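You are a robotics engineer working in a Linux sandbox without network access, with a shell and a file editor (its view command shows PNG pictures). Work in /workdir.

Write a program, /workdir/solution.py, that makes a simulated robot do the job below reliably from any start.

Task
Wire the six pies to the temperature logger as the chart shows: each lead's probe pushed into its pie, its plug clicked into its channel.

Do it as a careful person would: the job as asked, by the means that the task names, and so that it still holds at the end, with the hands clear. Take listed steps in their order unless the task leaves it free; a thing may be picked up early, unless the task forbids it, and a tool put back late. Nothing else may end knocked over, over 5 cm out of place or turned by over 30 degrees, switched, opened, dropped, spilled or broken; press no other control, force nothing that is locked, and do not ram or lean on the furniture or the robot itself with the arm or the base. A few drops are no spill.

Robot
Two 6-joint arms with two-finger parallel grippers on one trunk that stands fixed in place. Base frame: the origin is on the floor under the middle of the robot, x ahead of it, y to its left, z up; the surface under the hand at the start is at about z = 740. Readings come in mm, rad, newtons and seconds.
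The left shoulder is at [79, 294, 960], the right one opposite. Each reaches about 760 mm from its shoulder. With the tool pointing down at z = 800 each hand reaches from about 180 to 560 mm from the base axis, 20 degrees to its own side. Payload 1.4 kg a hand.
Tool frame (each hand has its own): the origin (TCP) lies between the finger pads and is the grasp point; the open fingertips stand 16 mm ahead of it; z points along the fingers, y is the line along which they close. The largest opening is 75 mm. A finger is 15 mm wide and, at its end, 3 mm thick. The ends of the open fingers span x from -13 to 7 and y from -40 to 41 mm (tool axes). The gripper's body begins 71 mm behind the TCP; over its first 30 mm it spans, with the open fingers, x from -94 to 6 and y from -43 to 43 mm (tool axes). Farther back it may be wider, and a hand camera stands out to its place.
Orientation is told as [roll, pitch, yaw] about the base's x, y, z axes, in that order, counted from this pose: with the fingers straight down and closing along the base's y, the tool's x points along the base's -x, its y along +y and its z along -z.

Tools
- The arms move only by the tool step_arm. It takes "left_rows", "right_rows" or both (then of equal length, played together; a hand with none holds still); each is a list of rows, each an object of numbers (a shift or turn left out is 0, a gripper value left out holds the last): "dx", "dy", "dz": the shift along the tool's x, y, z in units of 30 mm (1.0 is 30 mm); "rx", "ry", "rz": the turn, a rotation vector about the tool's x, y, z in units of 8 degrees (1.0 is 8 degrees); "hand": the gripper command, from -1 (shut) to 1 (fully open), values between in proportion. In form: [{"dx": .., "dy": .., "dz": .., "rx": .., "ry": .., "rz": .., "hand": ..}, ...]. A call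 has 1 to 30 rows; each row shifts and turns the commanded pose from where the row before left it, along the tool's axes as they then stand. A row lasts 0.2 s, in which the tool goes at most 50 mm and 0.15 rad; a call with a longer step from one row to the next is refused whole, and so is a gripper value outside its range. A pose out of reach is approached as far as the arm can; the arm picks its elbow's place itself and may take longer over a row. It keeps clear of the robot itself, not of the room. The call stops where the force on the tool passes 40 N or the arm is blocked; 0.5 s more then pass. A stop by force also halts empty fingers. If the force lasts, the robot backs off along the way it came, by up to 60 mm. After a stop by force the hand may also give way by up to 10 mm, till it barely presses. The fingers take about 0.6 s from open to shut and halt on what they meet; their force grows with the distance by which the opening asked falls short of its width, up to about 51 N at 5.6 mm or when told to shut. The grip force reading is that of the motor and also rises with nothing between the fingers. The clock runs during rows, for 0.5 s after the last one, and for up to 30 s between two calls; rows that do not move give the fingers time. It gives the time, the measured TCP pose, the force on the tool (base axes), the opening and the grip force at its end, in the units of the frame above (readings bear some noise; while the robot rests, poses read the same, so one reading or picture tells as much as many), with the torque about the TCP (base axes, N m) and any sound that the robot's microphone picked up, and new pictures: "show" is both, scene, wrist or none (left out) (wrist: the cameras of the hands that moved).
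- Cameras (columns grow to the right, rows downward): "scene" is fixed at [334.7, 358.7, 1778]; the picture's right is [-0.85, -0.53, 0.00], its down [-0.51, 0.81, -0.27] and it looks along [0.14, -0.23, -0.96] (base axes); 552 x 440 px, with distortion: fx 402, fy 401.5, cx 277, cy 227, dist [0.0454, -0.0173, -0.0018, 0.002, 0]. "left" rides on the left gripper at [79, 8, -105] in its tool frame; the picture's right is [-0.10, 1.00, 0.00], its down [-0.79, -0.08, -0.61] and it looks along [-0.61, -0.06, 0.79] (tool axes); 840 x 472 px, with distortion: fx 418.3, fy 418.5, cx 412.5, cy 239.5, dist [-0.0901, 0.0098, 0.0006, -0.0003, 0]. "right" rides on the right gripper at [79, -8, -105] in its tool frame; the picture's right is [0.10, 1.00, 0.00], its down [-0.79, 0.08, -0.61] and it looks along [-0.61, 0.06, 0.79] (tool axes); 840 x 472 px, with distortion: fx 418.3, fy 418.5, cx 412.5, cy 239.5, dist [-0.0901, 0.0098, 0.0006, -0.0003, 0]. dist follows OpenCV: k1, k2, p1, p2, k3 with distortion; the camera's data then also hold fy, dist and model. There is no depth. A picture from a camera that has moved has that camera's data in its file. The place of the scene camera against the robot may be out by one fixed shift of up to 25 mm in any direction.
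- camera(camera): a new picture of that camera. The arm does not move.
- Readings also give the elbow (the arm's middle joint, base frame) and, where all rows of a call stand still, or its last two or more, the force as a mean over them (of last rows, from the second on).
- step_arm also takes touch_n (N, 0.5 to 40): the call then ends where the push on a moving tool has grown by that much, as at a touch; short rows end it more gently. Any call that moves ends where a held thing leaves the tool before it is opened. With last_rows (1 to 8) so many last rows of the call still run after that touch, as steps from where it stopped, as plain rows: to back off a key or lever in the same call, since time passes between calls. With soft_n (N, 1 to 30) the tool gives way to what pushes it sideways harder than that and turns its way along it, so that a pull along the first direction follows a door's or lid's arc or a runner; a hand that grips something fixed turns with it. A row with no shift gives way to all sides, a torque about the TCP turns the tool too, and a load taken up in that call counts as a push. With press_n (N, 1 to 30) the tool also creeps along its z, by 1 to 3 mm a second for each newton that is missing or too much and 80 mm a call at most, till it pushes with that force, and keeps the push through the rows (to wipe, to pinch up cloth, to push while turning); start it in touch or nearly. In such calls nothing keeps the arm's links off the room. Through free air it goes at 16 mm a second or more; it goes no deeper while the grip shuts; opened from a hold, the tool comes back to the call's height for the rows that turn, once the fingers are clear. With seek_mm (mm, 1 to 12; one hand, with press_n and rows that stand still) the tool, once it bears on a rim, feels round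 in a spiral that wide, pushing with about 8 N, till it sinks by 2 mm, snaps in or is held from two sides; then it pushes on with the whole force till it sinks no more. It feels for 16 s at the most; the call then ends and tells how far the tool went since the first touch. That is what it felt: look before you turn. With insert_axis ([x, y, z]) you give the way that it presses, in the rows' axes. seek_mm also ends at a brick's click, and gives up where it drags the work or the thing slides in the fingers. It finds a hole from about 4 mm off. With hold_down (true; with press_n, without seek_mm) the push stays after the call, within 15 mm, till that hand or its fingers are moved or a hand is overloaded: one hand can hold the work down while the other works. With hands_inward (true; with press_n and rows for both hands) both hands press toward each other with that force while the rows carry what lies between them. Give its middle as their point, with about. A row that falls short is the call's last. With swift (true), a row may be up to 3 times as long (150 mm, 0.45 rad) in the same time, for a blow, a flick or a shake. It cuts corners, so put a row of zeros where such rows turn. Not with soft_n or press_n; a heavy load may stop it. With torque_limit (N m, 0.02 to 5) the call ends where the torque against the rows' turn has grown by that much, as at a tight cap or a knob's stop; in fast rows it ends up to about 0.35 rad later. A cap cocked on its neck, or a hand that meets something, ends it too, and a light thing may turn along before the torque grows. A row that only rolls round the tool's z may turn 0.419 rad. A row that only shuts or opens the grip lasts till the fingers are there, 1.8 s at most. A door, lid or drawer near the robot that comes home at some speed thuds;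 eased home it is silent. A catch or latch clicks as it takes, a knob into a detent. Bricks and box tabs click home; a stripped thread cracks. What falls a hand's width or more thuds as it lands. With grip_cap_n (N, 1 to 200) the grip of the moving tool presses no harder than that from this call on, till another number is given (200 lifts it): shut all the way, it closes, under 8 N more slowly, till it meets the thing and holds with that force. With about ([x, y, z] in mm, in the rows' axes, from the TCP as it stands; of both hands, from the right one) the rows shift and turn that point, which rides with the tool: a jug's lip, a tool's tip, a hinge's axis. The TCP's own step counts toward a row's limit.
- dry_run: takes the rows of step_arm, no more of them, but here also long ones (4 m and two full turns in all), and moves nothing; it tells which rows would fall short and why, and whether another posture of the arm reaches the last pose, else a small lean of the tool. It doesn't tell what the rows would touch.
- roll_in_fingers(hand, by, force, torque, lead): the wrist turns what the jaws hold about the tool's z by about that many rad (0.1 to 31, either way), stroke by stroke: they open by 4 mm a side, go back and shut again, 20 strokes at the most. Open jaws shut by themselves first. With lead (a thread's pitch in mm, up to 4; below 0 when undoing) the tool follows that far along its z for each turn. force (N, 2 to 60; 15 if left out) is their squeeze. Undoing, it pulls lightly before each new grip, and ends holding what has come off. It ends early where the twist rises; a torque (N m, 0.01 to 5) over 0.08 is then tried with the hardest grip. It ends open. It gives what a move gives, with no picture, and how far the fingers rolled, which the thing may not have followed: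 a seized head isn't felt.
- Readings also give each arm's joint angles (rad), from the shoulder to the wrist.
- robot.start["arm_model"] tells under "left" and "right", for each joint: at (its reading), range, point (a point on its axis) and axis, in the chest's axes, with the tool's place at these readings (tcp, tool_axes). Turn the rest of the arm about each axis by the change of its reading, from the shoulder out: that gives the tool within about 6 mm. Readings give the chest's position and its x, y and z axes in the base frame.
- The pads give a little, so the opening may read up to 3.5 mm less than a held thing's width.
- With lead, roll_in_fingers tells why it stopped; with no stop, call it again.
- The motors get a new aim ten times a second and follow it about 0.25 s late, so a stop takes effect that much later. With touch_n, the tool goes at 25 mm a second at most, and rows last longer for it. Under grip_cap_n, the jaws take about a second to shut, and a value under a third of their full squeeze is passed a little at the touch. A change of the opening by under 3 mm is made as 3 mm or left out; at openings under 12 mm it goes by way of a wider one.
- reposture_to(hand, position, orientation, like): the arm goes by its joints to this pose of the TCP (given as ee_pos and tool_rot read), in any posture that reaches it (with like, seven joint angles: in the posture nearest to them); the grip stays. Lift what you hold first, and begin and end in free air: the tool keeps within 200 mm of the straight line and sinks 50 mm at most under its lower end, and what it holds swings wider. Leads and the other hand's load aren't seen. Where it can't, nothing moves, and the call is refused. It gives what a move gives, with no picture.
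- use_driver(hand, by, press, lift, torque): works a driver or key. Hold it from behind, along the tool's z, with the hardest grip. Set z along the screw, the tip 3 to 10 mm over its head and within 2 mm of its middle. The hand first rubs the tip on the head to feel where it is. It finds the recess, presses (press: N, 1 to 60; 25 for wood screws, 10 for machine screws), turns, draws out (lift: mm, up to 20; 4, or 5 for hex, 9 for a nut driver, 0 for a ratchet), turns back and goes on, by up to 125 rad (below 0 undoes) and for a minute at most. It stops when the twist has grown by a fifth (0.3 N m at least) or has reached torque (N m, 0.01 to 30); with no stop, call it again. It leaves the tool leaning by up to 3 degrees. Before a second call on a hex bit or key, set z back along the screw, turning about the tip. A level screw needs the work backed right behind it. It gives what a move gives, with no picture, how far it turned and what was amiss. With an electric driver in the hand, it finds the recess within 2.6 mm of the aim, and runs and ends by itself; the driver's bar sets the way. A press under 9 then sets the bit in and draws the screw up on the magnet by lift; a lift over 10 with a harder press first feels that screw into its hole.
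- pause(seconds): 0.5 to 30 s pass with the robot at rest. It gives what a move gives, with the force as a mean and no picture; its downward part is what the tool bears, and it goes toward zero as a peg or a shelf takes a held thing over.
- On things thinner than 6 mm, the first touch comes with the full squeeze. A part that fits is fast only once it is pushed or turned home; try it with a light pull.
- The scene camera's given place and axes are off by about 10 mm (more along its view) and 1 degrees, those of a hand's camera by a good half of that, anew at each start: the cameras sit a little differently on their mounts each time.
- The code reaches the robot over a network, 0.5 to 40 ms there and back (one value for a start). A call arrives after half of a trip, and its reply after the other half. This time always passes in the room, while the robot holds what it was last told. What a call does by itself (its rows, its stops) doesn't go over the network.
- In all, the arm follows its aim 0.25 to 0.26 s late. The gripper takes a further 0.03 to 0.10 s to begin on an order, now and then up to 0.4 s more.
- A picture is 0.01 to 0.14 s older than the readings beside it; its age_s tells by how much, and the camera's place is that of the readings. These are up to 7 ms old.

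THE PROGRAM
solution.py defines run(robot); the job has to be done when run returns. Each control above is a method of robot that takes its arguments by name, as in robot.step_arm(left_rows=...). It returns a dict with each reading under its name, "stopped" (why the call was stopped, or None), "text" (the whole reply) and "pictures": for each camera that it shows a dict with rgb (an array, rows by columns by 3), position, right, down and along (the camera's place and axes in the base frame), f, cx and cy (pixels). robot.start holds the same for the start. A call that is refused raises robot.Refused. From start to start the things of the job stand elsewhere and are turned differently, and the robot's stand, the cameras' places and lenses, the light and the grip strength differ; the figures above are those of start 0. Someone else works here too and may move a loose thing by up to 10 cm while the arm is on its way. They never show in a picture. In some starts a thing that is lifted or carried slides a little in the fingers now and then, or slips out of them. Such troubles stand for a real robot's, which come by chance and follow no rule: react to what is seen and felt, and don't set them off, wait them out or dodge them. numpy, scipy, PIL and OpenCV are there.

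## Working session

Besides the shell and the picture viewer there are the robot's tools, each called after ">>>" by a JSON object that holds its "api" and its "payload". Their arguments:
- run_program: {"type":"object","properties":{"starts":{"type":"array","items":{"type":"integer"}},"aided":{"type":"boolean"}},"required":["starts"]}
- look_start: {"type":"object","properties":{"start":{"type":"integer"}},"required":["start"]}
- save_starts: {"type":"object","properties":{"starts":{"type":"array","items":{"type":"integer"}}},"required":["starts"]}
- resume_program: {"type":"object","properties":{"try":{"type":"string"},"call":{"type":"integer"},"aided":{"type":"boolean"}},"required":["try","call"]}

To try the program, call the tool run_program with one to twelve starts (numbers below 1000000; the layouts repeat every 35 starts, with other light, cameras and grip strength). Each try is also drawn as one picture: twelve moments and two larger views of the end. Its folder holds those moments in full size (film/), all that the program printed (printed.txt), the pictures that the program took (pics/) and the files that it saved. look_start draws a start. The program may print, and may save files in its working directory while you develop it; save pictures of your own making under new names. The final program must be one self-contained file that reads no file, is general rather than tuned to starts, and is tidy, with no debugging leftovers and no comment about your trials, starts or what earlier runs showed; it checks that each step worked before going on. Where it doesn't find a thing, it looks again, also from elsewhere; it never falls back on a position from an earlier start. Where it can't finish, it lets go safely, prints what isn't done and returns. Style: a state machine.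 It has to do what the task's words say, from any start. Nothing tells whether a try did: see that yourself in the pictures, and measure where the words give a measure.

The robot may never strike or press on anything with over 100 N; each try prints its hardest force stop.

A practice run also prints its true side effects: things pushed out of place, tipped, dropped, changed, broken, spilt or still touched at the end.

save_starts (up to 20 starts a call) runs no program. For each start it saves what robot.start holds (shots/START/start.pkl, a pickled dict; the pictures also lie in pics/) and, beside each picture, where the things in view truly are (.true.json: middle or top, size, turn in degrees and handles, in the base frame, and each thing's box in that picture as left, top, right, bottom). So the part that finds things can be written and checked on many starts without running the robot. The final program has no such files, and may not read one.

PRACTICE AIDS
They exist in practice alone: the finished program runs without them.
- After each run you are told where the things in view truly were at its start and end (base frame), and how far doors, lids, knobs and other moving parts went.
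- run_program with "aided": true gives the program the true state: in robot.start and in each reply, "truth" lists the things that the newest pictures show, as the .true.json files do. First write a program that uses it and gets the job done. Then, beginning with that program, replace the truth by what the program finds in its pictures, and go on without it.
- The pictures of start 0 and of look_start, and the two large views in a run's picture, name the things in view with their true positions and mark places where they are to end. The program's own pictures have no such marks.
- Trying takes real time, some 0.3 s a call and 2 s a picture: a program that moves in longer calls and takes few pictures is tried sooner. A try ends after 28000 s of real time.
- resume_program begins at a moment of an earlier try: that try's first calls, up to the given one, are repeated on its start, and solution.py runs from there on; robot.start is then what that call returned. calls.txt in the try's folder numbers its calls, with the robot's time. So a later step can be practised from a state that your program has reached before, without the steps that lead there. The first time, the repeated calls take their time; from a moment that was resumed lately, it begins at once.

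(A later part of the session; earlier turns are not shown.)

>>> {"api": "run_program", "payload": {"starts": [229,241,264,276,299,311,334,346,369,381], "aided": true}}

```text
start 229: the program ran to its end; ended at 104 s after 115 calls; force stops 0; side effects: lg green lead probe is still touched; picture: runs/034_start229/film.png
truly, at the start (base frame, mm): red lead middle [385.0, 367.0, 743.0]; red probe middle [267.0, 433.0, 746.0], turned -111.0 degrees; red plug middle [260.0, 395.0, 746.0], turned -111.0 degrees; blue lead middle [402.0, 318.0, 744.0]; blue probe middle [272.0, 345.0, 746.0], turned -102.0 degrees; blue plug middle [275.0, 313.0, 746.0], turned -94.0 degrees; green lead middle [487.0, 126.0, 743.0]; green probe middle [390.0, 218.0, 746.0], turned -125.0 degrees; green plug middle [373.0, 184.0, 746.0], turned -125.0 degrees; black lead middle [388.0, -177.0, 743.0]; black probe middle [254.0, -187.0, 746.0], turned -77.0 degrees; black plug middle [268.0, -222.0, 746.0], turned -77.0 degrees; white lead middle [452.0, -241.0, 743.0]; white probe middle [321.0, -270.0, 746.0], turned -69.0 degrees; white plug middle [340.0, -304.0, 746.0], turned -69.0 degrees; purple lead middle [465.0, -354.0, 743.0]
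truly, at the end (base frame, mm): red lead middle [387.0, 375.0, 743.0]; red probe middle [267.0, 433.0, 746.0], turned -111.0 degrees; red plug middle [260.0, 395.0, 746.0], turned -111.0 degrees; blue lead middle [392.0, 383.0, 745.0]; blue probe middle [267.0, 343.0, 746.0], turned -70.0 degrees; blue plug middle [281.0, 318.0, 746.0], turned -67.0 degrees; green lead middle [483.0, 189.0, 768.0]; green probe middle [461.0, 364.0, 821.0], turned -133.0 degrees; green plug middle [371.0, 184.0, 746.0], turned -125.0 degrees; black lead middle [389.0, -175.0, 743.0]; black probe middle [256.0, -186.0, 746.0], turned -76.0 degrees; black plug middle [268.0, -222.0, 746.0], turned -77.0 degrees; white lead middle [452.0, -241.0, 743.0]; white probe middle [321.0, -270.0, 746.0], turned -69.0 degrees; white plug middle [340.0, -304.0, 746.0], turned -69.0 degrees; purple lead middle [465.0, -354.0, 743.0]

start 241: the program ran to its end; ended at 101 s after 108 calls; force stops 0; side effects: lg green lead probe is still touched; picture: runs/034_start241/film.png
truly, at the start (base frame, mm): red lead middle [446.0, 317.0, 743.0]; red probe middle [325.0, 382.0, 746.0], turned -112.0 degrees; red plug middle [324.0, 342.0, 746.0], turned -107.0 degrees; blue lead middle [449.0, 243.0, 743.0]; blue probe middle [320.0, 282.0, 746.0], turned -101.0 degrees; blue plug middle [322.0, 244.0, 746.0], turned -95.0 degrees; green lead middle [540.0, 118.0, 743.0]; green probe middle [430.0, 195.0, 746.0], turned -116.0 degrees; green plug middle [419.0, 158.0, 746.0], turned -116.0 degrees; black lead middle [447.0, -178.0, 743.0]; black probe middle [313.0, -186.0, 746.0], turned -78.0 degrees; black plug middle [327.0, -222.0, 746.0], turned -78.0 degrees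; white lead middle [578.0, -228.0, 743.0]; white probe middle [445.0, -215.0, 746.0], turned -87.0 degrees; white plug middle [452.0, -253.0, 746.0], turned -87.0 degrees; purple lead middle [443.0, -416.0, 743.0]
truly, at the end (base frame, mm): red lead middle [446.0, 317.0, 743.0]; red probe middle [325.0, 382.0, 746.0], turned -112.0 degrees; red plug middle [324.0, 342.0, 746.0], turned -107.0 degrees; blue lead middle [449.0, 243.0, 743.0]; blue probe middle [320.0, 282.0, 746.0], turned -101.0 degrees; blue plug middle [322.0, 244.0, 746.0], turned -95.0 degrees; green lead middle [548.0, 162.0, 767.0]; green probe middle [541.0, 322.0, 815.0], turned -132.0 degrees; green plug middle [414.0, 160.0, 746.0], turned -116.0 degrees; black lead middle [448.0, -174.0, 743.0]; black probe middle [315.0, -186.0, 746.0], turned -78.0 degrees; black plug middle [329.0, -222.0, 746.0], turned -76.0 degrees; white lead middle [578.0, -228.0, 743.0]; white probe middle [445.0, -215.0, 746.0], turned -87.0 degrees; white plug middle [452.0, -253.0, 746.0], turned -87.0 degrees; purple lead middle [443.0, -416.0, 743.0]

start 264: the program ran to its end; ended at 99 s after 105 calls; force stops 0; side effects: lg green lead probe is still touched; picture: runs/034_start264/film.png
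truly, at the start (base frame, mm): red lead middle [385.0, 367.0, 743.0]; red probe middle [267.0, 433.0, 746.0], turned -111.0 degrees; red plug middle [260.0, 395.0, 746.0], turned -111.0 degrees; blue lead middle [402.0, 318.0, 744.0]; blue probe middle [272.0, 345.0, 746.0], turned -102.0 degrees; blue plug middle [275.0, 313.0, 746.0], turned -94.0 degrees; green lead middle [487.0, 126.0, 743.0]; green probe middle [390.0, 218.0, 746.0], turned -125.0 degrees; green plug middle [373.0, 184.0, 746.0], turned -125.0 degrees; black lead middle [388.0, -177.0, 743.0]; black probe middle [254.0, -187.0, 746.0], turned -77.0 degrees; black plug middle [268.0, -222.0, 746.0], turned -77.0 degrees; white lead middle [452.0, -241.0, 743.0]; white probe middle [321.0, -270.0, 746.0], turned -69.0 degrees; white plug middle [340.0, -304.0, 746.0], turned -69.0 degrees; purple lead middle [465.0, -354.0, 743.0]
truly, at the end (base frame, mm): red lead middle [385.0, 367.0, 743.0]; red probe middle [267.0, 433.0, 746.0], turned -111.0 degrees; red plug middle [260.0, 395.0, 746.0], turned -111.0 degrees; blue lead middle [402.0, 318.0, 744.0]; blue probe middle [272.0, 345.0, 746.0], turned -102.0 degrees; blue plug middle [275.0, 313.0, 746.0], turned -94.0 degrees; green lead middle [512.0, 174.0, 768.0]; green probe middle [529.0, 337.0, 835.0], turned -125.0 degrees; black lead middle [389.0, -171.0, 743.0]; black probe middle [259.0, -186.0, 746.0], turned -73.0 degrees; black plug middle [268.0, -222.0, 746.0], turned -77.0 degrees; white lead middle [452.0, -241.0, 743.0]; white probe middle [321.0, -270.0, 746.0], turned -69.0 degrees; white plug middle [340.0, -304.0, 746.0], turned -69.0 degrees; purple lead middle [465.0, -354.0, 743.0]; purple probe middle [350.0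, -423.0, 746.0], turned -51.0 degrees

start 276: the program ran to its end; ended at 101 s after 106 calls; force stops 0; side effects: lg green lead probe is still touched; picture: runs/034_start276/film.png
truly, at the start (base frame, mm): red lead middle [446.0, 317.0, 743.0]; red probe middle [325.0, 382.0, 746.0], turned -112.0 degrees; red plug middle [324.0, 342.0, 746.0], turned -107.0 degrees; blue lead middle [449.0, 243.0, 743.0]; blue probe middle [320.0, 282.0, 746.0], turned -101.0 degrees; blue plug middle [322.0, 244.0, 746.0], turned -95.0 degrees; green lead middle [540.0, 118.0, 743.0]; green probe middle [430.0, 195.0, 746.0], turned -116.0 degrees; green plug middle [419.0, 158.0, 746.0], turned -116.0 degrees; black lead middle [447.0, -178.0, 743.0]; black probe middle [313.0, -186.0, 746.0], turned -78.0 degrees; black plug middle [327.0, -222.0, 746.0], turned -78.0 degrees; white lead middle [578.0, -228.0, 743.0]; white probe middle [445.0, -215.0, 746.0], turned -87.0 degrees; white plug middle [452.0, -253.0, 746.0], turned -87.0 degrees; purple lead middle [443.0, -416.0, 743.0]
truly, at the end (base frame, mm): red lead middle [446.0, 317.0, 743.0]; red probe middle [325.0, 382.0, 746.0], turned -112.0 degrees; red plug middle [324.0, 342.0, 746.0], turned -107.0 degrees; blue lead middle [449.0, 243.0, 743.0]; blue probe middle [320.0, 282.0, 746.0], turned -101.0 degrees; blue plug middle [322.0, 244.0, 746.0], turned -95.0 degrees; green lead middle [581.0, 145.0, 768.0]; green probe middle [632.0, 294.0, 821.0], turned -144.0 degrees; black lead middle [447.0, -177.0, 743.0]; black probe middle [314.0, -186.0, 746.0], turned -78.0 degrees; black plug middle [327.0, -222.0, 746.0], turned -78.0 degrees; white lead middle [578.0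, -228.0, 743.0]; white probe middle [445.0, -215.0, 746.0], turned -87.0 degrees; white plug middle [452.0, -253.0, 746.0], turned -87.0 degrees; purple lead middle [443.0, -416.0, 743.0]; purple probe middle [350.0, -319.0, 746.0], turned -128.0 degrees

start 299: the program ran to its end; ended at 102 s after 105 calls; force stops 0; side effects: lg green lead plug is still touched; picture: runs/034_start299/film.png
truly, at the start (base frame, mm): red lead middle [385.0, 367.0, 743.0]; red probe middle [267.0, 433.0, 746.0], turned -111.0 degrees; red plug middle [260.0, 395.0, 746.0], turned -111.0 degrees; blue lead middle [402.0, 318.0, 744.0]; blue probe middle [272.0, 345.0, 746.0], turned -102.0 degrees; blue plug middle [275.0, 313.0, 746.0], turned -94.0 degrees; green lead middle [487.0, 126.0, 743.0]; green probe middle [390.0, 218.0, 746.0], turned -125.0 degrees; green plug middle [373.0, 184.0, 746.0], turned -125.0 degrees; black lead middle [388.0, -177.0, 743.0]; black probe middle [254.0, -187.0, 746.0], turned -77.0 degrees; black plug middle [268.0, -222.0, 746.0], turned -77.0 degrees; white lead middle [452.0, -241.0, 743.0]; white probe middle [321.0, -270.0, 746.0], turned -69.0 degrees; white plug middle [340.0, -304.0, 746.0], turned -69.0 degrees; purple lead middle [465.0, -354.0, 743.0]
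truly, at the end (base frame, mm): red lead middle [385.0, 367.0, 743.0]; red probe middle [267.0, 433.0, 746.0], turned -111.0 degrees; red plug middle [260.0, 395.0, 746.0], turned -111.0 degrees; blue lead middle [402.0, 318.0, 744.0]; green lead middle [567.0, 171.0, 761.0]; green plug middle [608.0, 285.0, 825.0], turned -137.0 degrees; black lead middle [388.0, -170.0, 743.0]; black probe middle [258.0, -186.0, 746.0], turned -71.0 degrees; black plug middle [268.0, -222.0, 746.0], turned -77.0 degrees; white lead middle [452.0, -241.0, 743.0]; white probe middle [321.0, -270.0, 746.0], turned -69.0 degrees; white plug middle [340.0, -304.0, 746.0], turned -69.0 degrees; purple lead middle [465.0, -354.0, 743.0]; purple probe middle [350.0, -423.0, 746.0], turned -51.0 degrees; purple plug middle [379.0, -448.0, 746.0], turned -51.0 degrees; probe chart middle [717.0, 18.0, 873.0], turned -90.0 degrees

start 311: the program ran to its end; ended at 107 s after 111 calls; force stops 0; side effects: lg green lead plug is still touched; picture: runs/034_start311/film.png
truly, at the start (base frame, mm): red lead middle [446.0, 317.0, 743.0]; red probe middle [325.0, 382.0, 746.0], turned -112.0 degrees; red plug middle [324.0, 342.0, 746.0], turned -107.0 degrees; blue lead middle [449.0, 243.0, 743.0]; blue probe middle [320.0, 282.0, 746.0], turned -101.0 degrees; blue plug middle [322.0, 244.0, 746.0], turned -95.0 degrees; green lead middle [540.0, 118.0, 743.0]; green probe middle [430.0, 195.0, 746.0], turned -116.0 degrees; green plug middle [419.0, 158.0, 746.0], turned -116.0 degrees; black lead middle [447.0, -178.0, 743.0]; black probe middle [313.0, -186.0, 746.0], turned -78.0 degrees; black plug middle [327.0, -222.0, 746.0], turned -78.0 degrees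; white lead middle [578.0, -228.0, 743.0]; white probe middle [445.0, -215.0, 746.0], turned -87.0 degrees; white plug middle [452.0, -253.0, 746.0], turned -87.0 degrees; purple lead middle [443.0, -416.0, 743.0]
truly, at the end (base frame, mm): red lead middle [446.0, 317.0, 743.0]; red probe middle [325.0, 382.0, 746.0], turned -112.0 degrees; red plug middle [324.0, 342.0, 746.0], turned -107.0 degrees; blue lead middle [449.0, 243.0, 743.0]; blue probe middle [320.0, 282.0, 746.0], turned -101.0 degrees; blue plug middle [322.0, 244.0, 746.0], turned -95.0 degrees; green lead middle [611.0, 176.0, 758.0]; green probe middle [461.0, 181.0, 746.0], turned -88.0 degrees; green plug middle [625.0, 267.0, 835.0], turned -136.0 degrees; black lead middle [463.0, -145.0, 743.0]; black probe middle [340.0, -178.0, 746.0], turned -69.0 degrees; black plug middle [347.0, -213.0, 746.0], turned -64.0 degrees; white lead middle [578.0, -228.0, 743.0]; white probe middle [445.0, -215.0, 746.0], turned -87.0 degrees; white plug middle [452.0, -253.0, 746.0], turned -87.0 degrees; purple lead middle [443.0, -416.0, 743.0]

start 334: the program ran to its end; ended at 84 s after 94 calls; force stops 0; side effects: lg green lead probe is still touched; picture: runs/034_start334/film.png
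truly, at the start (base frame, mm): red lead middle [384.0, 367.0, 743.0]; red probe middle [267.0, 433.0, 746.0], turned -111.0 degrees; red plug middle [260.0, 395.0, 746.0], turned -111.0 degrees; blue lead middle [402.0, 318.0, 744.0]; blue probe middle [272.0, 345.0, 746.0], turned -102.0 degrees; blue plug middle [275.0, 314.0, 746.0], turned -94.0 degrees; green lead middle [487.0, 127.0, 743.0]; green probe middle [390.0, 219.0, 746.0], turned -125.0 degrees; green plug middle [373.0, 184.0, 746.0], turned -125.0 degrees; black lead middle [388.0, -176.0, 743.0]; black probe middle [254.0, -187.0, 746.0], turned -77.0 degrees; black plug middle [269.0, -222.0, 746.0], turned -77.0 degrees; white lead middle [452.0, -241.0, 743.0]; white probe middle [321.0, -270.0, 746.0], turned -69.0 degrees; white plug middle [340.0, -304.0, 746.0], turned -69.0 degrees; purple lead middle [465.0, -354.0, 743.0]
truly, at the end (base frame, mm): red lead middle [384.0, 367.0, 743.0]; red probe middle [267.0, 433.0, 746.0], turned -111.0 degrees; red plug middle [260.0, 395.0, 746.0], turned -111.0 degrees; blue lead middle [402.0, 318.0, 744.0]; blue probe middle [272.0, 345.0, 746.0], turned -102.0 degrees; blue plug middle [275.0, 314.0, 746.0], turned -94.0 degrees; green lead middle [496.0, 217.0, 768.0]; green probe middle [500.0, 388.0, 816.0], turned -125.0 degrees; green plug middle [359.0, 196.0, 746.0], turned -113.0 degrees; black lead middle [390.0, -171.0, 743.0]; black probe middle [261.0, -185.0, 746.0], turned -72.0 degrees; black plug middle [269.0, -222.0, 746.0], turned -77.0 degrees; white lead middle [452.0, -241.0, 743.0]; white probe middle [321.0, -270.0, 746.0], turned -69.0 degrees; white plug middle [340.0, -304.0, 746.0], turned -69.0 degrees; purple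 lead middle [465.0, -354.0, 743.0]

start 346: the program ran to its end; ended at 88 s after 99 calls; force stops 0; side effects: lg green lead probe is still touched; picture: runs/034_start346/film.png
truly, at the start (base frame, mm): red lead middle [446.0, 317.0, 743.0]; red probe middle [325.0, 382.0, 746.0], turned -112.0 degrees; red plug middle [324.0, 343.0, 746.0], turned -107.0 degrees; blue lead middle [449.0, 243.0, 743.0]; blue probe middle [320.0, 282.0, 746.0], turned -101.0 degrees; blue plug middle [322.0, 244.0, 746.0], turned -95.0 degrees; green lead middle [540.0, 118.0, 743.0]; green probe middle [430.0, 195.0, 746.0], turned -116.0 degrees; green plug middle [419.0, 158.0, 746.0], turned -116.0 degrees; black lead middle [447.0, -178.0, 743.0]; black probe middle [313.0, -186.0, 746.0], turned -78.0 degrees; black plug middle [327.0, -222.0, 746.0], turned -78.0 degrees; white lead middle [578.0, -228.0, 743.0]; white probe middle [445.0, -215.0, 746.0], turned -87.0 degrees; white plug middle [453.0, -252.0, 746.0], turned -87.0 degrees; purple lead middle [443.0, -416.0, 743.0]
truly, at the end (base frame, mm): red lead middle [446.0, 317.0, 743.0]; red probe middle [325.0, 382.0, 746.0], turned -112.0 degrees; red plug middle [324.0, 343.0, 746.0], turned -107.0 degrees; blue lead middle [449.0, 243.0, 743.0]; blue probe middle [320.0, 282.0, 746.0], turned -101.0 degrees; blue plug middle [322.0, 244.0, 746.0], turned -95.0 degrees; green lead middle [556.0, 205.0, 768.0]; green probe middle [569.0, 372.0, 825.0], turned -130.0 degrees; green plug middle [401.0, 169.0, 746.0], turned -96.0 degrees; black lead middle [449.0, -169.0, 743.0]; black probe middle [323.0, -184.0, 746.0], turned -70.0 degrees; black plug middle [327.0, -222.0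, 746.0], turned -78.0 degrees; white lead middle [578.0, -228.0, 743.0]; white probe middle [445.0, -215.0, 746.0], turned -87.0 degrees; white plug middle [453.0, -252.0, 746.0], turned -87.0 degrees; purple lead middle [443.0, -416.0, 743.0]

start 369: the program ran to its end; ended at 102 s after 107 calls; force stops 0; side effects: lg green lead probe is still touched; picture: runs/034_start369/film.png
truly, at the start (base frame, mm): red lead middle [385.0, 367.0, 743.0]; red probe middle [267.0, 433.0, 746.0], turned -111.0 degrees; red plug middle [260.0, 395.0, 746.0], turned -111.0 degrees; blue lead middle [402.0, 318.0, 744.0]; blue probe middle [272.0, 345.0, 746.0], turned -102.0 degrees; blue plug middle [275.0, 313.0, 746.0], turned -94.0 degrees; green lead middle [487.0, 126.0, 743.0]; green probe middle [390.0, 218.0, 746.0], turned -125.0 degrees; green plug middle [373.0, 184.0, 746.0], turned -125.0 degrees; black lead middle [388.0, -177.0, 743.0]; black probe middle [254.0, -187.0, 746.0], turned -77.0 degrees; black plug middle [268.0, -222.0, 746.0], turned -77.0 degrees; white lead middle [452.0, -241.0, 743.0]; white probe middle [321.0, -270.0, 746.0], turned -69.0 degrees; white plug middle [340.0, -304.0, 746.0], turned -69.0 degrees; purple lead middle [465.0, -354.0, 743.0]
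truly, at the end (base frame, mm): red lead middle [385.0, 367.0, 743.0]; red probe middle [267.0, 433.0, 746.0], turned -111.0 degrees; red plug middle [260.0, 395.0, 746.0], turned -111.0 degrees; blue lead middle [402.0, 318.0, 744.0]; blue probe middle [272.0, 345.0, 746.0], turned -102.0 degrees; blue plug middle [275.0, 313.0, 746.0], turned -94.0 degrees; green lead middle [515.0, 213.0, 762.0]; green probe middle [509.0, 395.0, 838.0], turned -127.0 degrees; green plug middle [404.0, 146.0, 748.0], turned -134.0 degrees; black lead middle [389.0, -174.0, 743.0]; black probe middle [257.0, -186.0, 746.0], turned -75.0 degrees; black plug middle [268.0, -222.0, 746.0], turned -77.0 degrees; white lead middle [452.0, -241.0, 743.0]; white probe middle [321.0, -270.0, 746.0], turned -69.0 degrees; white plug middle [340.0, -304.0, 746.0], turned -69.0 degrees; purple lead middle [465.0, -354.0, 743.0]

start 381: the program ran to its end; ended at 99 s after 108 calls; force stops 0; side effects: lg green lead probe is still touched; picture: runs/034_start381/film.png
truly, at the start (base frame, mm): red lead middle [446.0, 317.0, 743.0]; red probe middle [325.0, 382.0, 746.0], turned -112.0 degrees; red plug middle [324.0, 342.0, 746.0], turned -107.0 degrees; blue lead middle [449.0, 243.0, 743.0]; blue probe middle [320.0, 282.0, 746.0], turned -101.0 degrees; blue plug middle [322.0, 244.0, 746.0], turned -95.0 degrees; green lead middle [540.0, 118.0, 743.0]; green probe middle [430.0, 195.0, 746.0], turned -116.0 degrees; green plug middle [419.0, 158.0, 746.0], turned -116.0 degrees; black lead middle [447.0, -178.0, 743.0]; black probe middle [313.0, -186.0, 746.0], turned -78.0 degrees; black plug middle [327.0, -222.0, 746.0], turned -78.0 degrees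; white lead middle [578.0, -228.0, 743.0]; white probe middle [445.0, -215.0, 746.0], turned -87.0 degrees; white plug middle [452.0, -253.0, 746.0], turned -87.0 degrees; purple lead middle [443.0, -416.0, 743.0]
truly, at the end (base frame, mm): red lead middle [446.0, 317.0, 743.0]; red probe middle [325.0, 382.0, 746.0], turned -112.0 degrees; red plug middle [324.0, 342.0, 746.0], turned -107.0 degrees; blue lead middle [449.0, 243.0, 743.0]; blue probe middle [320.0, 282.0, 746.0], turned -101.0 degrees; blue plug middle [322.0, 244.0, 746.0], turned -95.0 degrees; green lead middle [561.0, 178.0, 771.0]; green probe middle [569.0, 348.0, 833.0], turned -137.0 degrees; black lead middle [450.0, -174.0, 743.0]; black probe middle [315.0, -186.0, 746.0], turned -78.0 degrees; black plug middle [332.0, -221.0, 746.0], turned -77.0 degrees; white lead middle [578.0, -228.0, 743.0]; white probe middle [445.0, -215.0, 746.0], turned -87.0 degrees; white plug middle [452.0, -253.0, 746.0], turned -87.0 degrees; purple lead middle [443.0, -416.0, 743.0]; purple probe middle [350.0, -319.0, 746.0], turned -128.0 degrees
```

```bash
cd /workdir && ls runs | tail -20 && grep -H tow runs/034_start*/log.txt | cut -c1-260 | head -80
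```

```text
032_start138
033_start141
033_start142
033_start143
033_start154
033_start159
033_start171
033_start175
033_start54
033_start66
034_start229
034_start241
034_start264
034_start276
034_start299
034_start311
034_start334
034_start346
034_start369
034_start381
runs/034_start229/log.txt:[87 75] STATE green_probe_tow cpu4
runs/034_start229/log.txt:[96 84] tow 235 [-32.9 234.9  39.8] [ 2.5 -1.2 -1.9] [477.9 -92.8 809.3]
runs/034_start229/log.txt:[97 86] tow 255 [ 13.3 255.3  43.3] [-5.4  0.4  0.1] [478.  -92.8 809.3]
runs/034_start229/log.txt:[98 87] tow 275 [ 18.8 274.6  43. ] [-2.6  0.6 -0.1] [478.  -92.7 809.3]
runs/034_start229/log.txt:[99 88] tow 295 [ 18.7 293.   43.4] [-1.6 -0.9  0. ] [478.  -92.7 809.3]
runs/034_start229/log.txt:[100 89] tow 315 [ 19.3 306.7  43.5] [ 2.3 -1.5 -0.7] [477.9 -92.7 809.3]
runs/034_start229/log.txt:[101 90] tow 335 [ 19.8 315.8  42.4] [-1.8 -4.6  0. ] [478.  -92.7 809.3]
runs/034_start229/log.txt:[102 90] tow 355 [ 19.6 329.   42.5] [-0.4 -7.2 -0.8] [477.9 -92.5 809.3]
runs/034_start229/log.txt:[103 91] tow 375 [ 18.8 339.   41.4] [ 4.9 -6.3 -2. ] [477.9 -92.5 809.3]
runs/034_start229/log.txt:[104 92] tow 395 [ 19.5 343.   40.2] [ -0.1 -11.1  -2.3] [477.9 -92.6 809.3]
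runs/034_start229/log.txt:[105 93] tow 415 [ 19.  348.9  39.5] [ -3.5 -14.8  -0.8] [477.9 -92.5 809.3]
runs/034_start229/log.txt:[106 94] tow 435 [ 16.7 369.1  39.9] [  4.7 -11.8  -2.2] [477.3 -89.9 809.2]
runs/034_start229/log.txt:[107 95] tow 455 [ 13.7 373.8  39.2] [  1.2 -15.9  -1.5] [477.2 -89.7 809.2]
runs/034_start229/log.txt:[108 96] tow 475 [ 12.3 390.   38.5] [ -0.9 -15.9  -1.3] [477.1 -87.1 809.3]
runs/034_start241/log.txt:[80 71] STATE green_probe_tow cpu4
runs/034_start241/log.txt:[89 81] tow 235 [-27.7 236.1  38.2] [-4.3  0.6  0. ] [ 536.6 -101.6  809.1]
runs/034_start241/log.txt:[90 83] tow 255 [ 21.1 255.   42.9] [-4.9  0.9 -0.2] [ 536.6 -101.6  809.1]
runs/034_start241/log.txt:[91 84] tow 275 [ 27.  274.3  44.4] [-7.2  0.8  0.3] [ 536.6 -101.6  809.1]
runs/034_start241/log.txt:[92 85] tow 295 [ 28.9 293.8  43.6] [-2.6 -0.6  0. ] [ 536.6 -101.6  809.1]
runs/034_start241/log.txt:[93 86] tow 315 [ 28.5 311.8  44.4] [ 3.  -1.9 -1.4] [ 536.6 -101.6  809.1]
runs/034_start241/log.txt:[94 86] tow 335 [ 28.5 325.7  43.1] [-1.2 -1.2 -0.8] [ 536.6 -101.6  809.1]
runs/034_start241/log.txt:[95 88] tow 355 [ 28.5 334.   42.4] [-5.5 -4.1  0.2] [ 536.6 -101.5  809.1]
runs/034_start241/log.txt:[96 88] tow 375 [ 28.9 339.2  41. ] [-2.2 -6.5 -1.3] [ 536.6 -101.5  809.1]
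runs/034_start241/log.txt:[97 89] tow 395 [ 30.8 343.5  40.6] [-0.9 -9.  -2.1] [ 536.7 -101.3  809.2]
runs/034_start241/log.txt:[98 90] tow 415 [ 30.6 347.6  41. ] [ -3.9 -11.6  -3.5] [ 536.7 -101.   809.1]
runs/034_start241/log.txt:[99 91] tow 435 [ 28.1 356.1  37.3] [ -0.4 -13.4  -2.2] [ 536.4 -100.5  809.2]
runs/034_start241/log.txt:[100 92] tow 455 [ 27.9 366.   35.8] [ -7.5 -17.3  -1.8] [536.7 -99.1 809.1]
runs/034_start241/log.txt:[101 93] tow 475 [ 27.6 376.9  35.7] [ -6.3 -16.9  -1.4] [537.2 -96.1 809.1]
runs/034_start264/log.txt:[77 68] STATE green_probe_tow cpu4
runs/034_start264/log.txt:[86 78] tow 235 [-32.  234.   39.3] [ 4.8 -0.5 -2. ] [479.1 -94.5 809.8]
runs/034_start264/log.txt:[87 79] tow 255 [ 15.2 255.   43. ] [-2.  -0.1 -0.2] [479.2 -94.6 809.8]
runs/034_start264/log.txt:[88 80] tow 275 [ 59.1 273.9  43. ] [-7.1  0.2  0.7] [479.2 -94.6 809.8]
runs/034_start264/log.txt:[89 82] tow 295 [100.7 290.3  42.7] [-7.4 -1.  -0.1] [479.2 -94.6 809.8]
runs/034_start264/log.txt:[90 83] tow 315 [104.2 302.8  41.1] [-7.1 -2.7 -1. ] [479.2 -94.6 809.9]
runs/034_start264/log.txt:[91 84] tow 335 [105.  314.5  38.5] [-5.7 -3.2  0. ] [479.2 -94.5 809.9]
runs/034_start264/log.txt:[92 85] tow 355 [108.2 327.5  37.2] [-7.4 -4.6  0. ] [479.2 -94.5 809.8]
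runs/034_start264/log.txt:[93 86] tow 375 [109.7 334.4  35. ] [-4.9 -6.4 -1.2] [479.2 -94.5 809.9]
runs/034_start264/log.txt:[94 87] tow 395 [109.7 337.9  33.9] [-8.3 -8.9 -1. ] [479.2 -94.5 809.9]
runs/034_start264/log.txt:[95 88] tow 415 [112.3 341.8  34.6] [-10.4 -11.5  -2.1] [479.2 -94.4 809.9]
runs/034_start264/log.txt:[96 89] tow 435 [109.4 346.   29.1] [ 6.6 -9.6 -0.6] [479.2 -94.4 809.8]
runs/034_start264/log.txt:[97 90] tow 455 [109.9 349.7  27.9] [ -8.5 -17.3  -1.3] [479.2 -94.2 809.9]
runs/034_start264/log.txt:[98 91] tow 475 [117.1 367.   30.7] [-11.9 -17.1  -0.2] [481.4 -87.5 809.8]
runs/034_start276/log.txt:[77 67] STATE green_probe_tow cpu4
runs/034_start276/log.txt:[86 78] tow 235 [-27.3 236.3  38.2] [ 0.6 -0.1 -0.4] [ 536.1 -101.1  806.7]
runs/034_start276/log.txt:[87 79] tow 255 [ 21.3 254.1  42.9] [-5.5  1.2  0.6] [ 536.1 -101.1  806.7]
runs/034_start276/log.txt:[88 81] tow 275 [ 67.2 272.   43.9] [-5.9  0.7  0.5] [ 536.1 -101.1  806.7]
runs/034_start276/log.txt:[89 82] tow 295 [105.7 290.6  42. ] [-12.6  -0.4   1.3] [ 536.1 -101.1  806.7]
runs/034_start276/log.txt:[90 83] tow 315 [111.7 306.3  44.6] [-4.8 -0.8  1. ] [ 536.1 -101.1  806.7]
runs/034_start276/log.txt:[91 84] tow 335 [115.5 318.1  42.5] [-10.7  -2.6   1.1] [ 536.1 -101.1  806.7]
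runs/034_start276/log.txt:[92 85] tow 355 [119.  325.   43.1] [-11.   -3.9   1.1] [ 536.1 -101.   806.7]
runs/034_start276/log.txt:[93 86] tow 375 [114.2 330.6  39.9] [ 4.8 -4.3  0.6] [ 536.2 -101.   806.7]
runs/034_start276/log.txt:[94 88] tow 395 [118.2 333.   40.5] [-5.8 -6.6  0.4] [ 536.2 -101.   806.7]
runs/034_start276/log.txt:[95 88] tow 415 [123.2 334.2  40.6] [-13.  -10.8   1.9] [ 536.1 -100.9  806.7]
runs/034_start276/log.txt:[96 90] tow 435 [119.3 339.5  38. ] [ 6.4 -8.   2.6] [ 536.1 -100.7  806.6]
runs/034_start276/log.txt:[97 91] tow 455 [124.  341.1  37.8] [-15.8 -17.5   4. ] [ 536.3 -100.6  806.6]
runs/034_start276/log.txt:[98 92] tow 475 [124.8 349.3  33.7] [  1.3 -13.3   2. ] [537.5 -98.7 806.9]
runs/034_start299/log.txt:[77 70] STATE green_plug_tow cpu4
runs/034_start299/log.txt:[86 80] tow 235 [-30.7 224.1  43.3] [-3.6 -1.5 -0.6] [480.2 -92.8 808.8]
runs/034_start299/log.txt:[87 81] tow 255 [  7.5 235.5  40.1] [ 4.5 -3.  -2.6] [480.2 -92.8 808.8]
runs/034_start299/log.txt:[88 83] tow 275 [ 43.9 244.3  37.5] [-4.1 -5.2 -0.2] [480.3 -92.8 808.8]
runs/034_start299/log.txt:[89 84] tow 295 [ 75.5 248.2  35.8] [-10.1  -7.5  -1.2] [480.3 -92.8 808.8]
runs/034_start299/log.txt:[90 86] tow 315 [109.3 254.1  38. ] [-13.   -8.6  -0.6] [482.  -91.4 808.4]
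runs/034_start299/log.txt:[91 87] tow 335 [114.  261.4  30.7] [ -7.6 -11.1  -1.7] [482.  -91.3 808.4]
runs/034_start299/log.txt:[92 88] tow 355 [111.1 263.   21.8] [  0.9 -12.4  -2.1] [482.1 -91.2 808.4]
runs/034_start299/log.txt:[93 89] tow 375 [133.5 293.7  25.7] [ -8.4 -10.2  -0.7] [484.5 -89.2 808.2]
runs/034_start299/log.txt:[94 90] tow 395 [136.6 299.6  18.9] [  0.4 -11.2  -1.6] [484.5 -89.1 808.2]
runs/034_start299/log.txt:[95 91] tow 415 [140.7 302.   22.1] [-12.4 -15.6  -0.2] [484.6 -89.1 808.2]
runs/034_start299/log.txt:[96 92] tow 435 [142.5 306.   17.1] [ -9.  -16.1  -0.4] [484.7 -88.9 808.1]
runs/034_start299/log.txt:[97 93] tow 455 [160.  326.9  18.9] [-15.6 -19.2   0.6] [489.7 -76.4 808.1]
runs/034_start311/log.txt:[82 72] STATE green_plug_tow cpu5
runs/034_start311/log.txt:[91 83] tow 235 [-26.7 230.4  41.6] [-4.1 -0.6  0.3] [ 533.4 -104.7  808.4]
runs/034_start311/log.txt:[92 84] tow 255 [ 15.6 239.9  39.9] [-6.8 -1.6  0. ] [ 533.4 -104.7  808.4]
runs/034_start311/log.txt:[93 86] tow 275 [ 53.9 248.   36.1] [-11.7  -2.8  -0.1] [ 533.4 -104.6  808.4]
runs/034_start311/log.txt:[94 88] tow 295 [ 85.4 252.3  30.9] [-5.8 -5.6 -1.4] [ 533.5 -104.6  808.4]
runs/034_start311/log.txt:[95 89] tow 315 [110.  249.1  24.8] [-13.9  -8.6  -0.2] [ 533.6 -104.6  808.3]
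runs/034_start311/log.txt:[96 90] tow 335 [115.  251.1  23.8] [-17.3 -10.4   0.8] [ 533.5 -104.4  808.3]
runs/034_start311/log.txt:[97 91] tow 355 [119.  257.   18.7] [ 0.3 -7.9  2.1] [ 534.1 -103.9  808.2]
runs/034_start311/log.txt:[98 92] tow 375 [129.1 263.   18.5] [-12.8 -13.    1.1] [ 535.6 -102.2  808. ]
runs/034_start311/log.txt:[99 93] tow 395 [135.2 269.7  19.8] [-12.4 -15.    5.7] [537.7 -99.5 807.5]
runs/034_start311/log.txt:[100 94] tow 415 [147.8 275.3  22.1] [-12.4 -16.3   3. ] [540.3 -94.3 807.7]
```

```bash
cd /workdir && cat solution.py && cat tmp/stub_full.py && wc -l dev/p*.py dev/core.py dev/clean.py
```

```text
import sys,os; sys.path.insert(0,'/workdir/dev')
import core
from core import *
import harness as H
K=int(os.getcwd().split('start')[-1])
V=K//35-6
KIND,X0,SLOPE,RISE,HOLD=[('probe',20,0,0,1),('probe',60,.25,0,1),('plug',60,.45,0,1),('probe',60,0,0,0),('probe',60,0,.5,1)][V]
H.STOP=lambda job: job.state in('swing','recover')
_plan=Job.plan
def plan(self):
    self.tasks.sort(key=lambda t:(t.colour!='green',t.kind!=KIND)); return 'choose'
Job.plan=plan
_pick=Job.pick
def pick_(self):
    _pick(self); return 'tow'
Job.pick=pick_
def tow_clear(rig, arm):
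    helper = rig.other(arm)
    if HOLD: hold_logger(rig, helper)
    for k,out in enumerate(range(235, 480, 20)):
        x=X0+SLOPE*(out-123); x=min(x,-30+45*k)
        p = placed(np.array([x, out * arm.side, 0]), rig.logger, TABLE_Z + max(42,RISE*(out-123)))
        Rs=leaning(-30,np.arange(20,61,10)); ok=arm.room(p,Rs)>.04; R=Rs[np.argmax(ok) if ok.any() else -1]
        arm.move(nearest_in_reach(arm, p, R, (p - [150, 0, 0], R)), step=12, contact=True)
        H.log("tow", out, (arm.pose[0]-np.r_[rig.logger[:2],740]), arm.force, helper.pose[0])
        if norm(arm.force) > 24 or not holding(arm) or norm(arm.pose[0][:2] - rig.logger[:2]) > 420: break
    arm.relax()
    if HOLD:
        helper.relax(); rise(helper, OVER_ENDS); go_home(rig, helper)
core.tow_clear=tow_clear
def finish(self):
    self.arm.look()
Job.finish=finish
import sys; sys.path.insert(0,'/workdir/dev')
from core import *
import harness as H
H.STOP=lambda job: job.state=='choose' and (sum(t.failures for t in job.tasks)>=4 or H.ROBOT.t>1080)
   326 dev/p1_geom.py
   381 dev/p2_arm.py
   296 dev/p3_ends.py
   276 dev/p4_survey.py
   278 dev/p5_pick.py
   151 dev/p6_pivot.py
   256 dev/p7_insert.py
   206 dev/p8_job.py
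    12 dev/pic.py
    13 dev/plot.py
  2170 dev/core.py
  2118 dev/clean.py
  6483 total
```

```bash
cd /workdir && grep -h -e tow -e STATE runs/034_start{334,346,369,381}/log.txt | cut -c1-160 | grep -v -e survey -e choose -e seek -e approach; for k in 369 381 334; do ls runs/034_start$k/film; done | head -20
```

```text
[62 57] STATE plan cpu3
[69 62] STATE green_probe_pick cpu4
[77 68] STATE green_probe_tow cpu4
[78 69] tow 235 [-30.3 234.9  38.8] [ 2.7 -0.4 -1.4] [ 269.2 -348.8  948.5]
[79 71] tow 255 [ 16.4 254.7  42.3] [-1.3  0.5  0.7] [ 269.2 -348.8  948.5]
[80 72] tow 275 [ 61.  273.4  41.9] [-3.  -0.6  0.6] [ 269.2 -348.8  948.5]
[81 73] tow 295 [ 61.3 290.2  42. ] [-0.9 -1.1  0. ] [ 269.2 -348.8  948.5]
[82 74] tow 315 [ 60.6 306.4  41.4] [-2.3 -2.  -1.2] [ 269.2 -348.8  948.5]
[83 75] tow 335 [ 58.3 317.9  42.7] [-0.9 -2.4 -0.1] [ 269.2 -348.8  948.5]
[84 76] tow 355 [ 56.8 330.4  40.8] [ 1.2 -4.1 -1.9] [ 269.2 -348.8  948.5]
[85 77] tow 375 [ 57.1 343.   38.4] [ 2.  -5.1 -1.6] [ 269.2 -348.7  948.5]
[86 78] tow 395 [ 55.4 352.9  37. ] [-1.5 -6.9 -0.8] [ 269.2 -348.8  948.5]
[87 79] tow 415 [ 52.8 356.7  36.4] [ -2.9 -10.1  -1.4] [ 269.2 -348.8  948.5]
[88 80] tow 435 [ 52.6 382.4  36.6] [-0.1 -7.3 -0.2] [ 269.2 -348.8  948.5]
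[89 81] tow 455 [ 50.9 399.7  35.9] [ 4.2 -7.8 -0.6] [ 269.2 -348.7  948.5]
[90 82] tow 475 [ 50.8 412.8  35.3] [ -3.3 -10.4   0.1] [ 269.2 -348.8  948.5]
[91 83] STATE green_probe_lift cpu4
[93 84] STATE green_probe_swing cpu4
[66 59] STATE plan cpu3
[73 64] STATE green_probe_pick cpu4
[81 70] STATE green_probe_tow cpu4
[82 72] tow 235 [-26.3 235.   38.2] [ 4.1 -0.8 -0.1] [ 269.5 -351.5  949.9]
[83 73] tow 255 [ 20.7 253.1  43.9] [-7.4  0.4  0.4] [ 269.6 -351.4  949.9]
[84 75] tow 275 [ 66.1 272.8  43.7] [-10.8   0.5   0.1] [ 269.5 -351.5  949.9]
[85 76] tow 295 [ 65.4 291.5  39.6] [-4.3 -0.1  0.2] [ 269.6 -351.4  949.9]
[86 77] tow 315 [ 66.1 310.1  40.6] [-5.2 -0.4 -0.3] [ 269.5 -351.4  949.9]
[87 78] tow 335 [ 65.7 322.5  41.7] [-4.6 -1.9 -0.7] [ 269.5 -351.5  949.9]
[88 79] tow 355 [ 65.4 331.2  40.2] [ 2.5 -3.5 -0.6] [ 269.5 -351.5  949.9]
[89 80] tow 375 [ 63.8 336.9  38.5] [-5.6 -5.3 -1.4] [ 269.5 -351.5  949.9]
[90 80] tow 395 [ 63.3 347.   37.3] [ 0.5 -6.6 -1.2] [ 269.5 -351.5  949.9]
[91 81] tow 415 [ 62.3 364.5  35.9] [-2.6 -6.6 -1. ] [ 269.5 -351.5  949.9]
[92 82] tow 435 [ 63.  369.   34.7] [ -0.9 -10.7  -2. ] [ 269.5 -351.5  949.9]
[93 83] tow 455 [ 62.4 398.7  34.9] [ 9.2 -5.8 -0.6] [ 269.5 -351.5  949.9]
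[94 84] tow 475 [ 57.1 414.   28.1] [-5.6 -8.1 -0.6] [ 269.5 -351.5  949.9]
[95 86] STATE green_probe_lift cpu5
[98 88] STATE green_probe_swing cpu5
[64 61] STATE plan cpu3
[71 66] STATE green_probe_pick cpu4
[79 72] STATE green_probe_tow cpu4
[88 82] tow 235 [-31.9 233.7  53.8] [ 1.3 -0.1 -0.9] [479.3 -91.8 809.3]
[89 83] tow 255 [ 14.9 253.7  67.3] [-3.7  0.4 -0.7] [479.3 -91.8 809.3]
[90 85] tow 275 [ 59.3 272.8  77.1] [-4.4 -1.  -0.1] [479.3 -91.8 809.3]
[91 86] tow 295 [ 55.5 290.2  79.7] [-1.4 -1.9 -0.9] [479.4 -91.9 809.4]
[92 86] tow 315 [ 54.7 302.3  88. ] [ 3.6 -2.5 -0.6] [479.3 -91.9 809.3]
[93 87] tow 335 [ 52.4 310.1  95.9] [-3.  -5.5 -2.5] [479.3 -91.9 809.3]
[94 88] tow 355 [ 50.2 323.4 106.2] [-3.5 -6.4 -2.7] [479.3 -91.8 809.3]
[95 89] tow 375 [ 48.7 325.3 113.3] [ 7.  -7.4 -5.1] [479.3 -91.8 809.4]
[96 90] tow 395 [ 47.2 331.1 119. ] [  0.1 -12.7  -7.2] [479.3 -91.7 809.4]
[97 91] tow 415 [ 44.  351.8 128.7] [ -1.9 -12.2  -6.4] [477.9 -89.6 809.3]
[98 92] tow 435 [ 45.8 358.  132.1] [ -5.  -13.9  -8.1] [477.9 -88.5 809.2]
[99 93] tow 455 [ 46.  373.1 138.3] [  0.6 -11.5  -5.6] [478.  -87.5 809.4]
[100 94] tow 475 [ 48.5 406.5 154. ] [ -9.7 -13.7  -8.7] [478.6 -85.7 809.3]
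[104 101] STATE green_probe_lift cpu5
[106 102] STATE green_probe_swing cpu5
[64 57] STATE plan cpu3
[71 61] STATE green_probe_pick cpu4
[80 68] STATE green_probe_tow cpu4
[89 78] tow 235 [-25.4 236.7  52.1] [ 1.   0.9 -1.5] [ 534.8 -104.3  806.9]
[90 80] tow 255 [ 22.9 255.2  67.4] [-3.6  0.   0. ] [ 534.8 -104.3  806.9]
[91 81] tow 275 [ 68.5 271.3  78.5] [-3.7  0.4  0.7] [ 534.8 -104.3  806.9]
[92 82] tow 295 [ 68.6 291.7  85.3] [-7.5 -0.7 -0.9] [ 534.8 -104.2  806.9]
[93 83] tow 315 [ 68.3 307.2  93.5] [-3.3 -0.8 -1.6] [ 534.8 -104.2  806.9]
[94 84] tow 335 [ 66.6 312.8 101.5] [ 6.3 -3.1 -0.2] [ 534.8 -104.2  806.9]
[95 85] tow 355 [ 64.5 317.4 104.6] [-6.2 -5.1 -3.4] [ 534.8 -104.2  806.9]
[96 86] tow 375 [ 63.7 319.  109.6] [-4.2 -8.  -5.4] [ 534.8 -104.1  807. ]
[97 87] tow 395 [ 54.9 326.7 107.8] [ -6.1 -11.   -5.6] [ 534.8 -104.   807. ]
[98 88] tow 415 [ 54.8 344.  123. ] [  7.9 -10.3  -4.1] [ 534.3 -102.3  806.8]
[99 89] tow 435 [ 54.  350.7 125.2] [ -9.7 -14.7  -9.8] [ 534.2 -101.   807.2]
[100 90] tow 455 [ 57.4 375.6 133.7] [ 8.2 -7.9 -5.3] [534.1 -97.  807.2]
[101 91] tow 475 [ 49.2 384.1 132. ] [ -7.4 -16.1  -8.4] [533.7 -96.5 807.2]
[105 98] STATE green_probe_lift cpu5
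[107 98] STATE green_probe_swing cpu5
00_0s.png
01_11s.png
02_16s.png
03_31s.png
04_42s.png
05_48s.png
06_61s.png
07_66s.png
08_77s.png
09_88s.png
10_94s.png
11_102s.png
00_0s.png
01_11s.png
02_16s.png
03_27s.png
04_34s.png
05_48s.png
06_54s.png
07_65s.png
```

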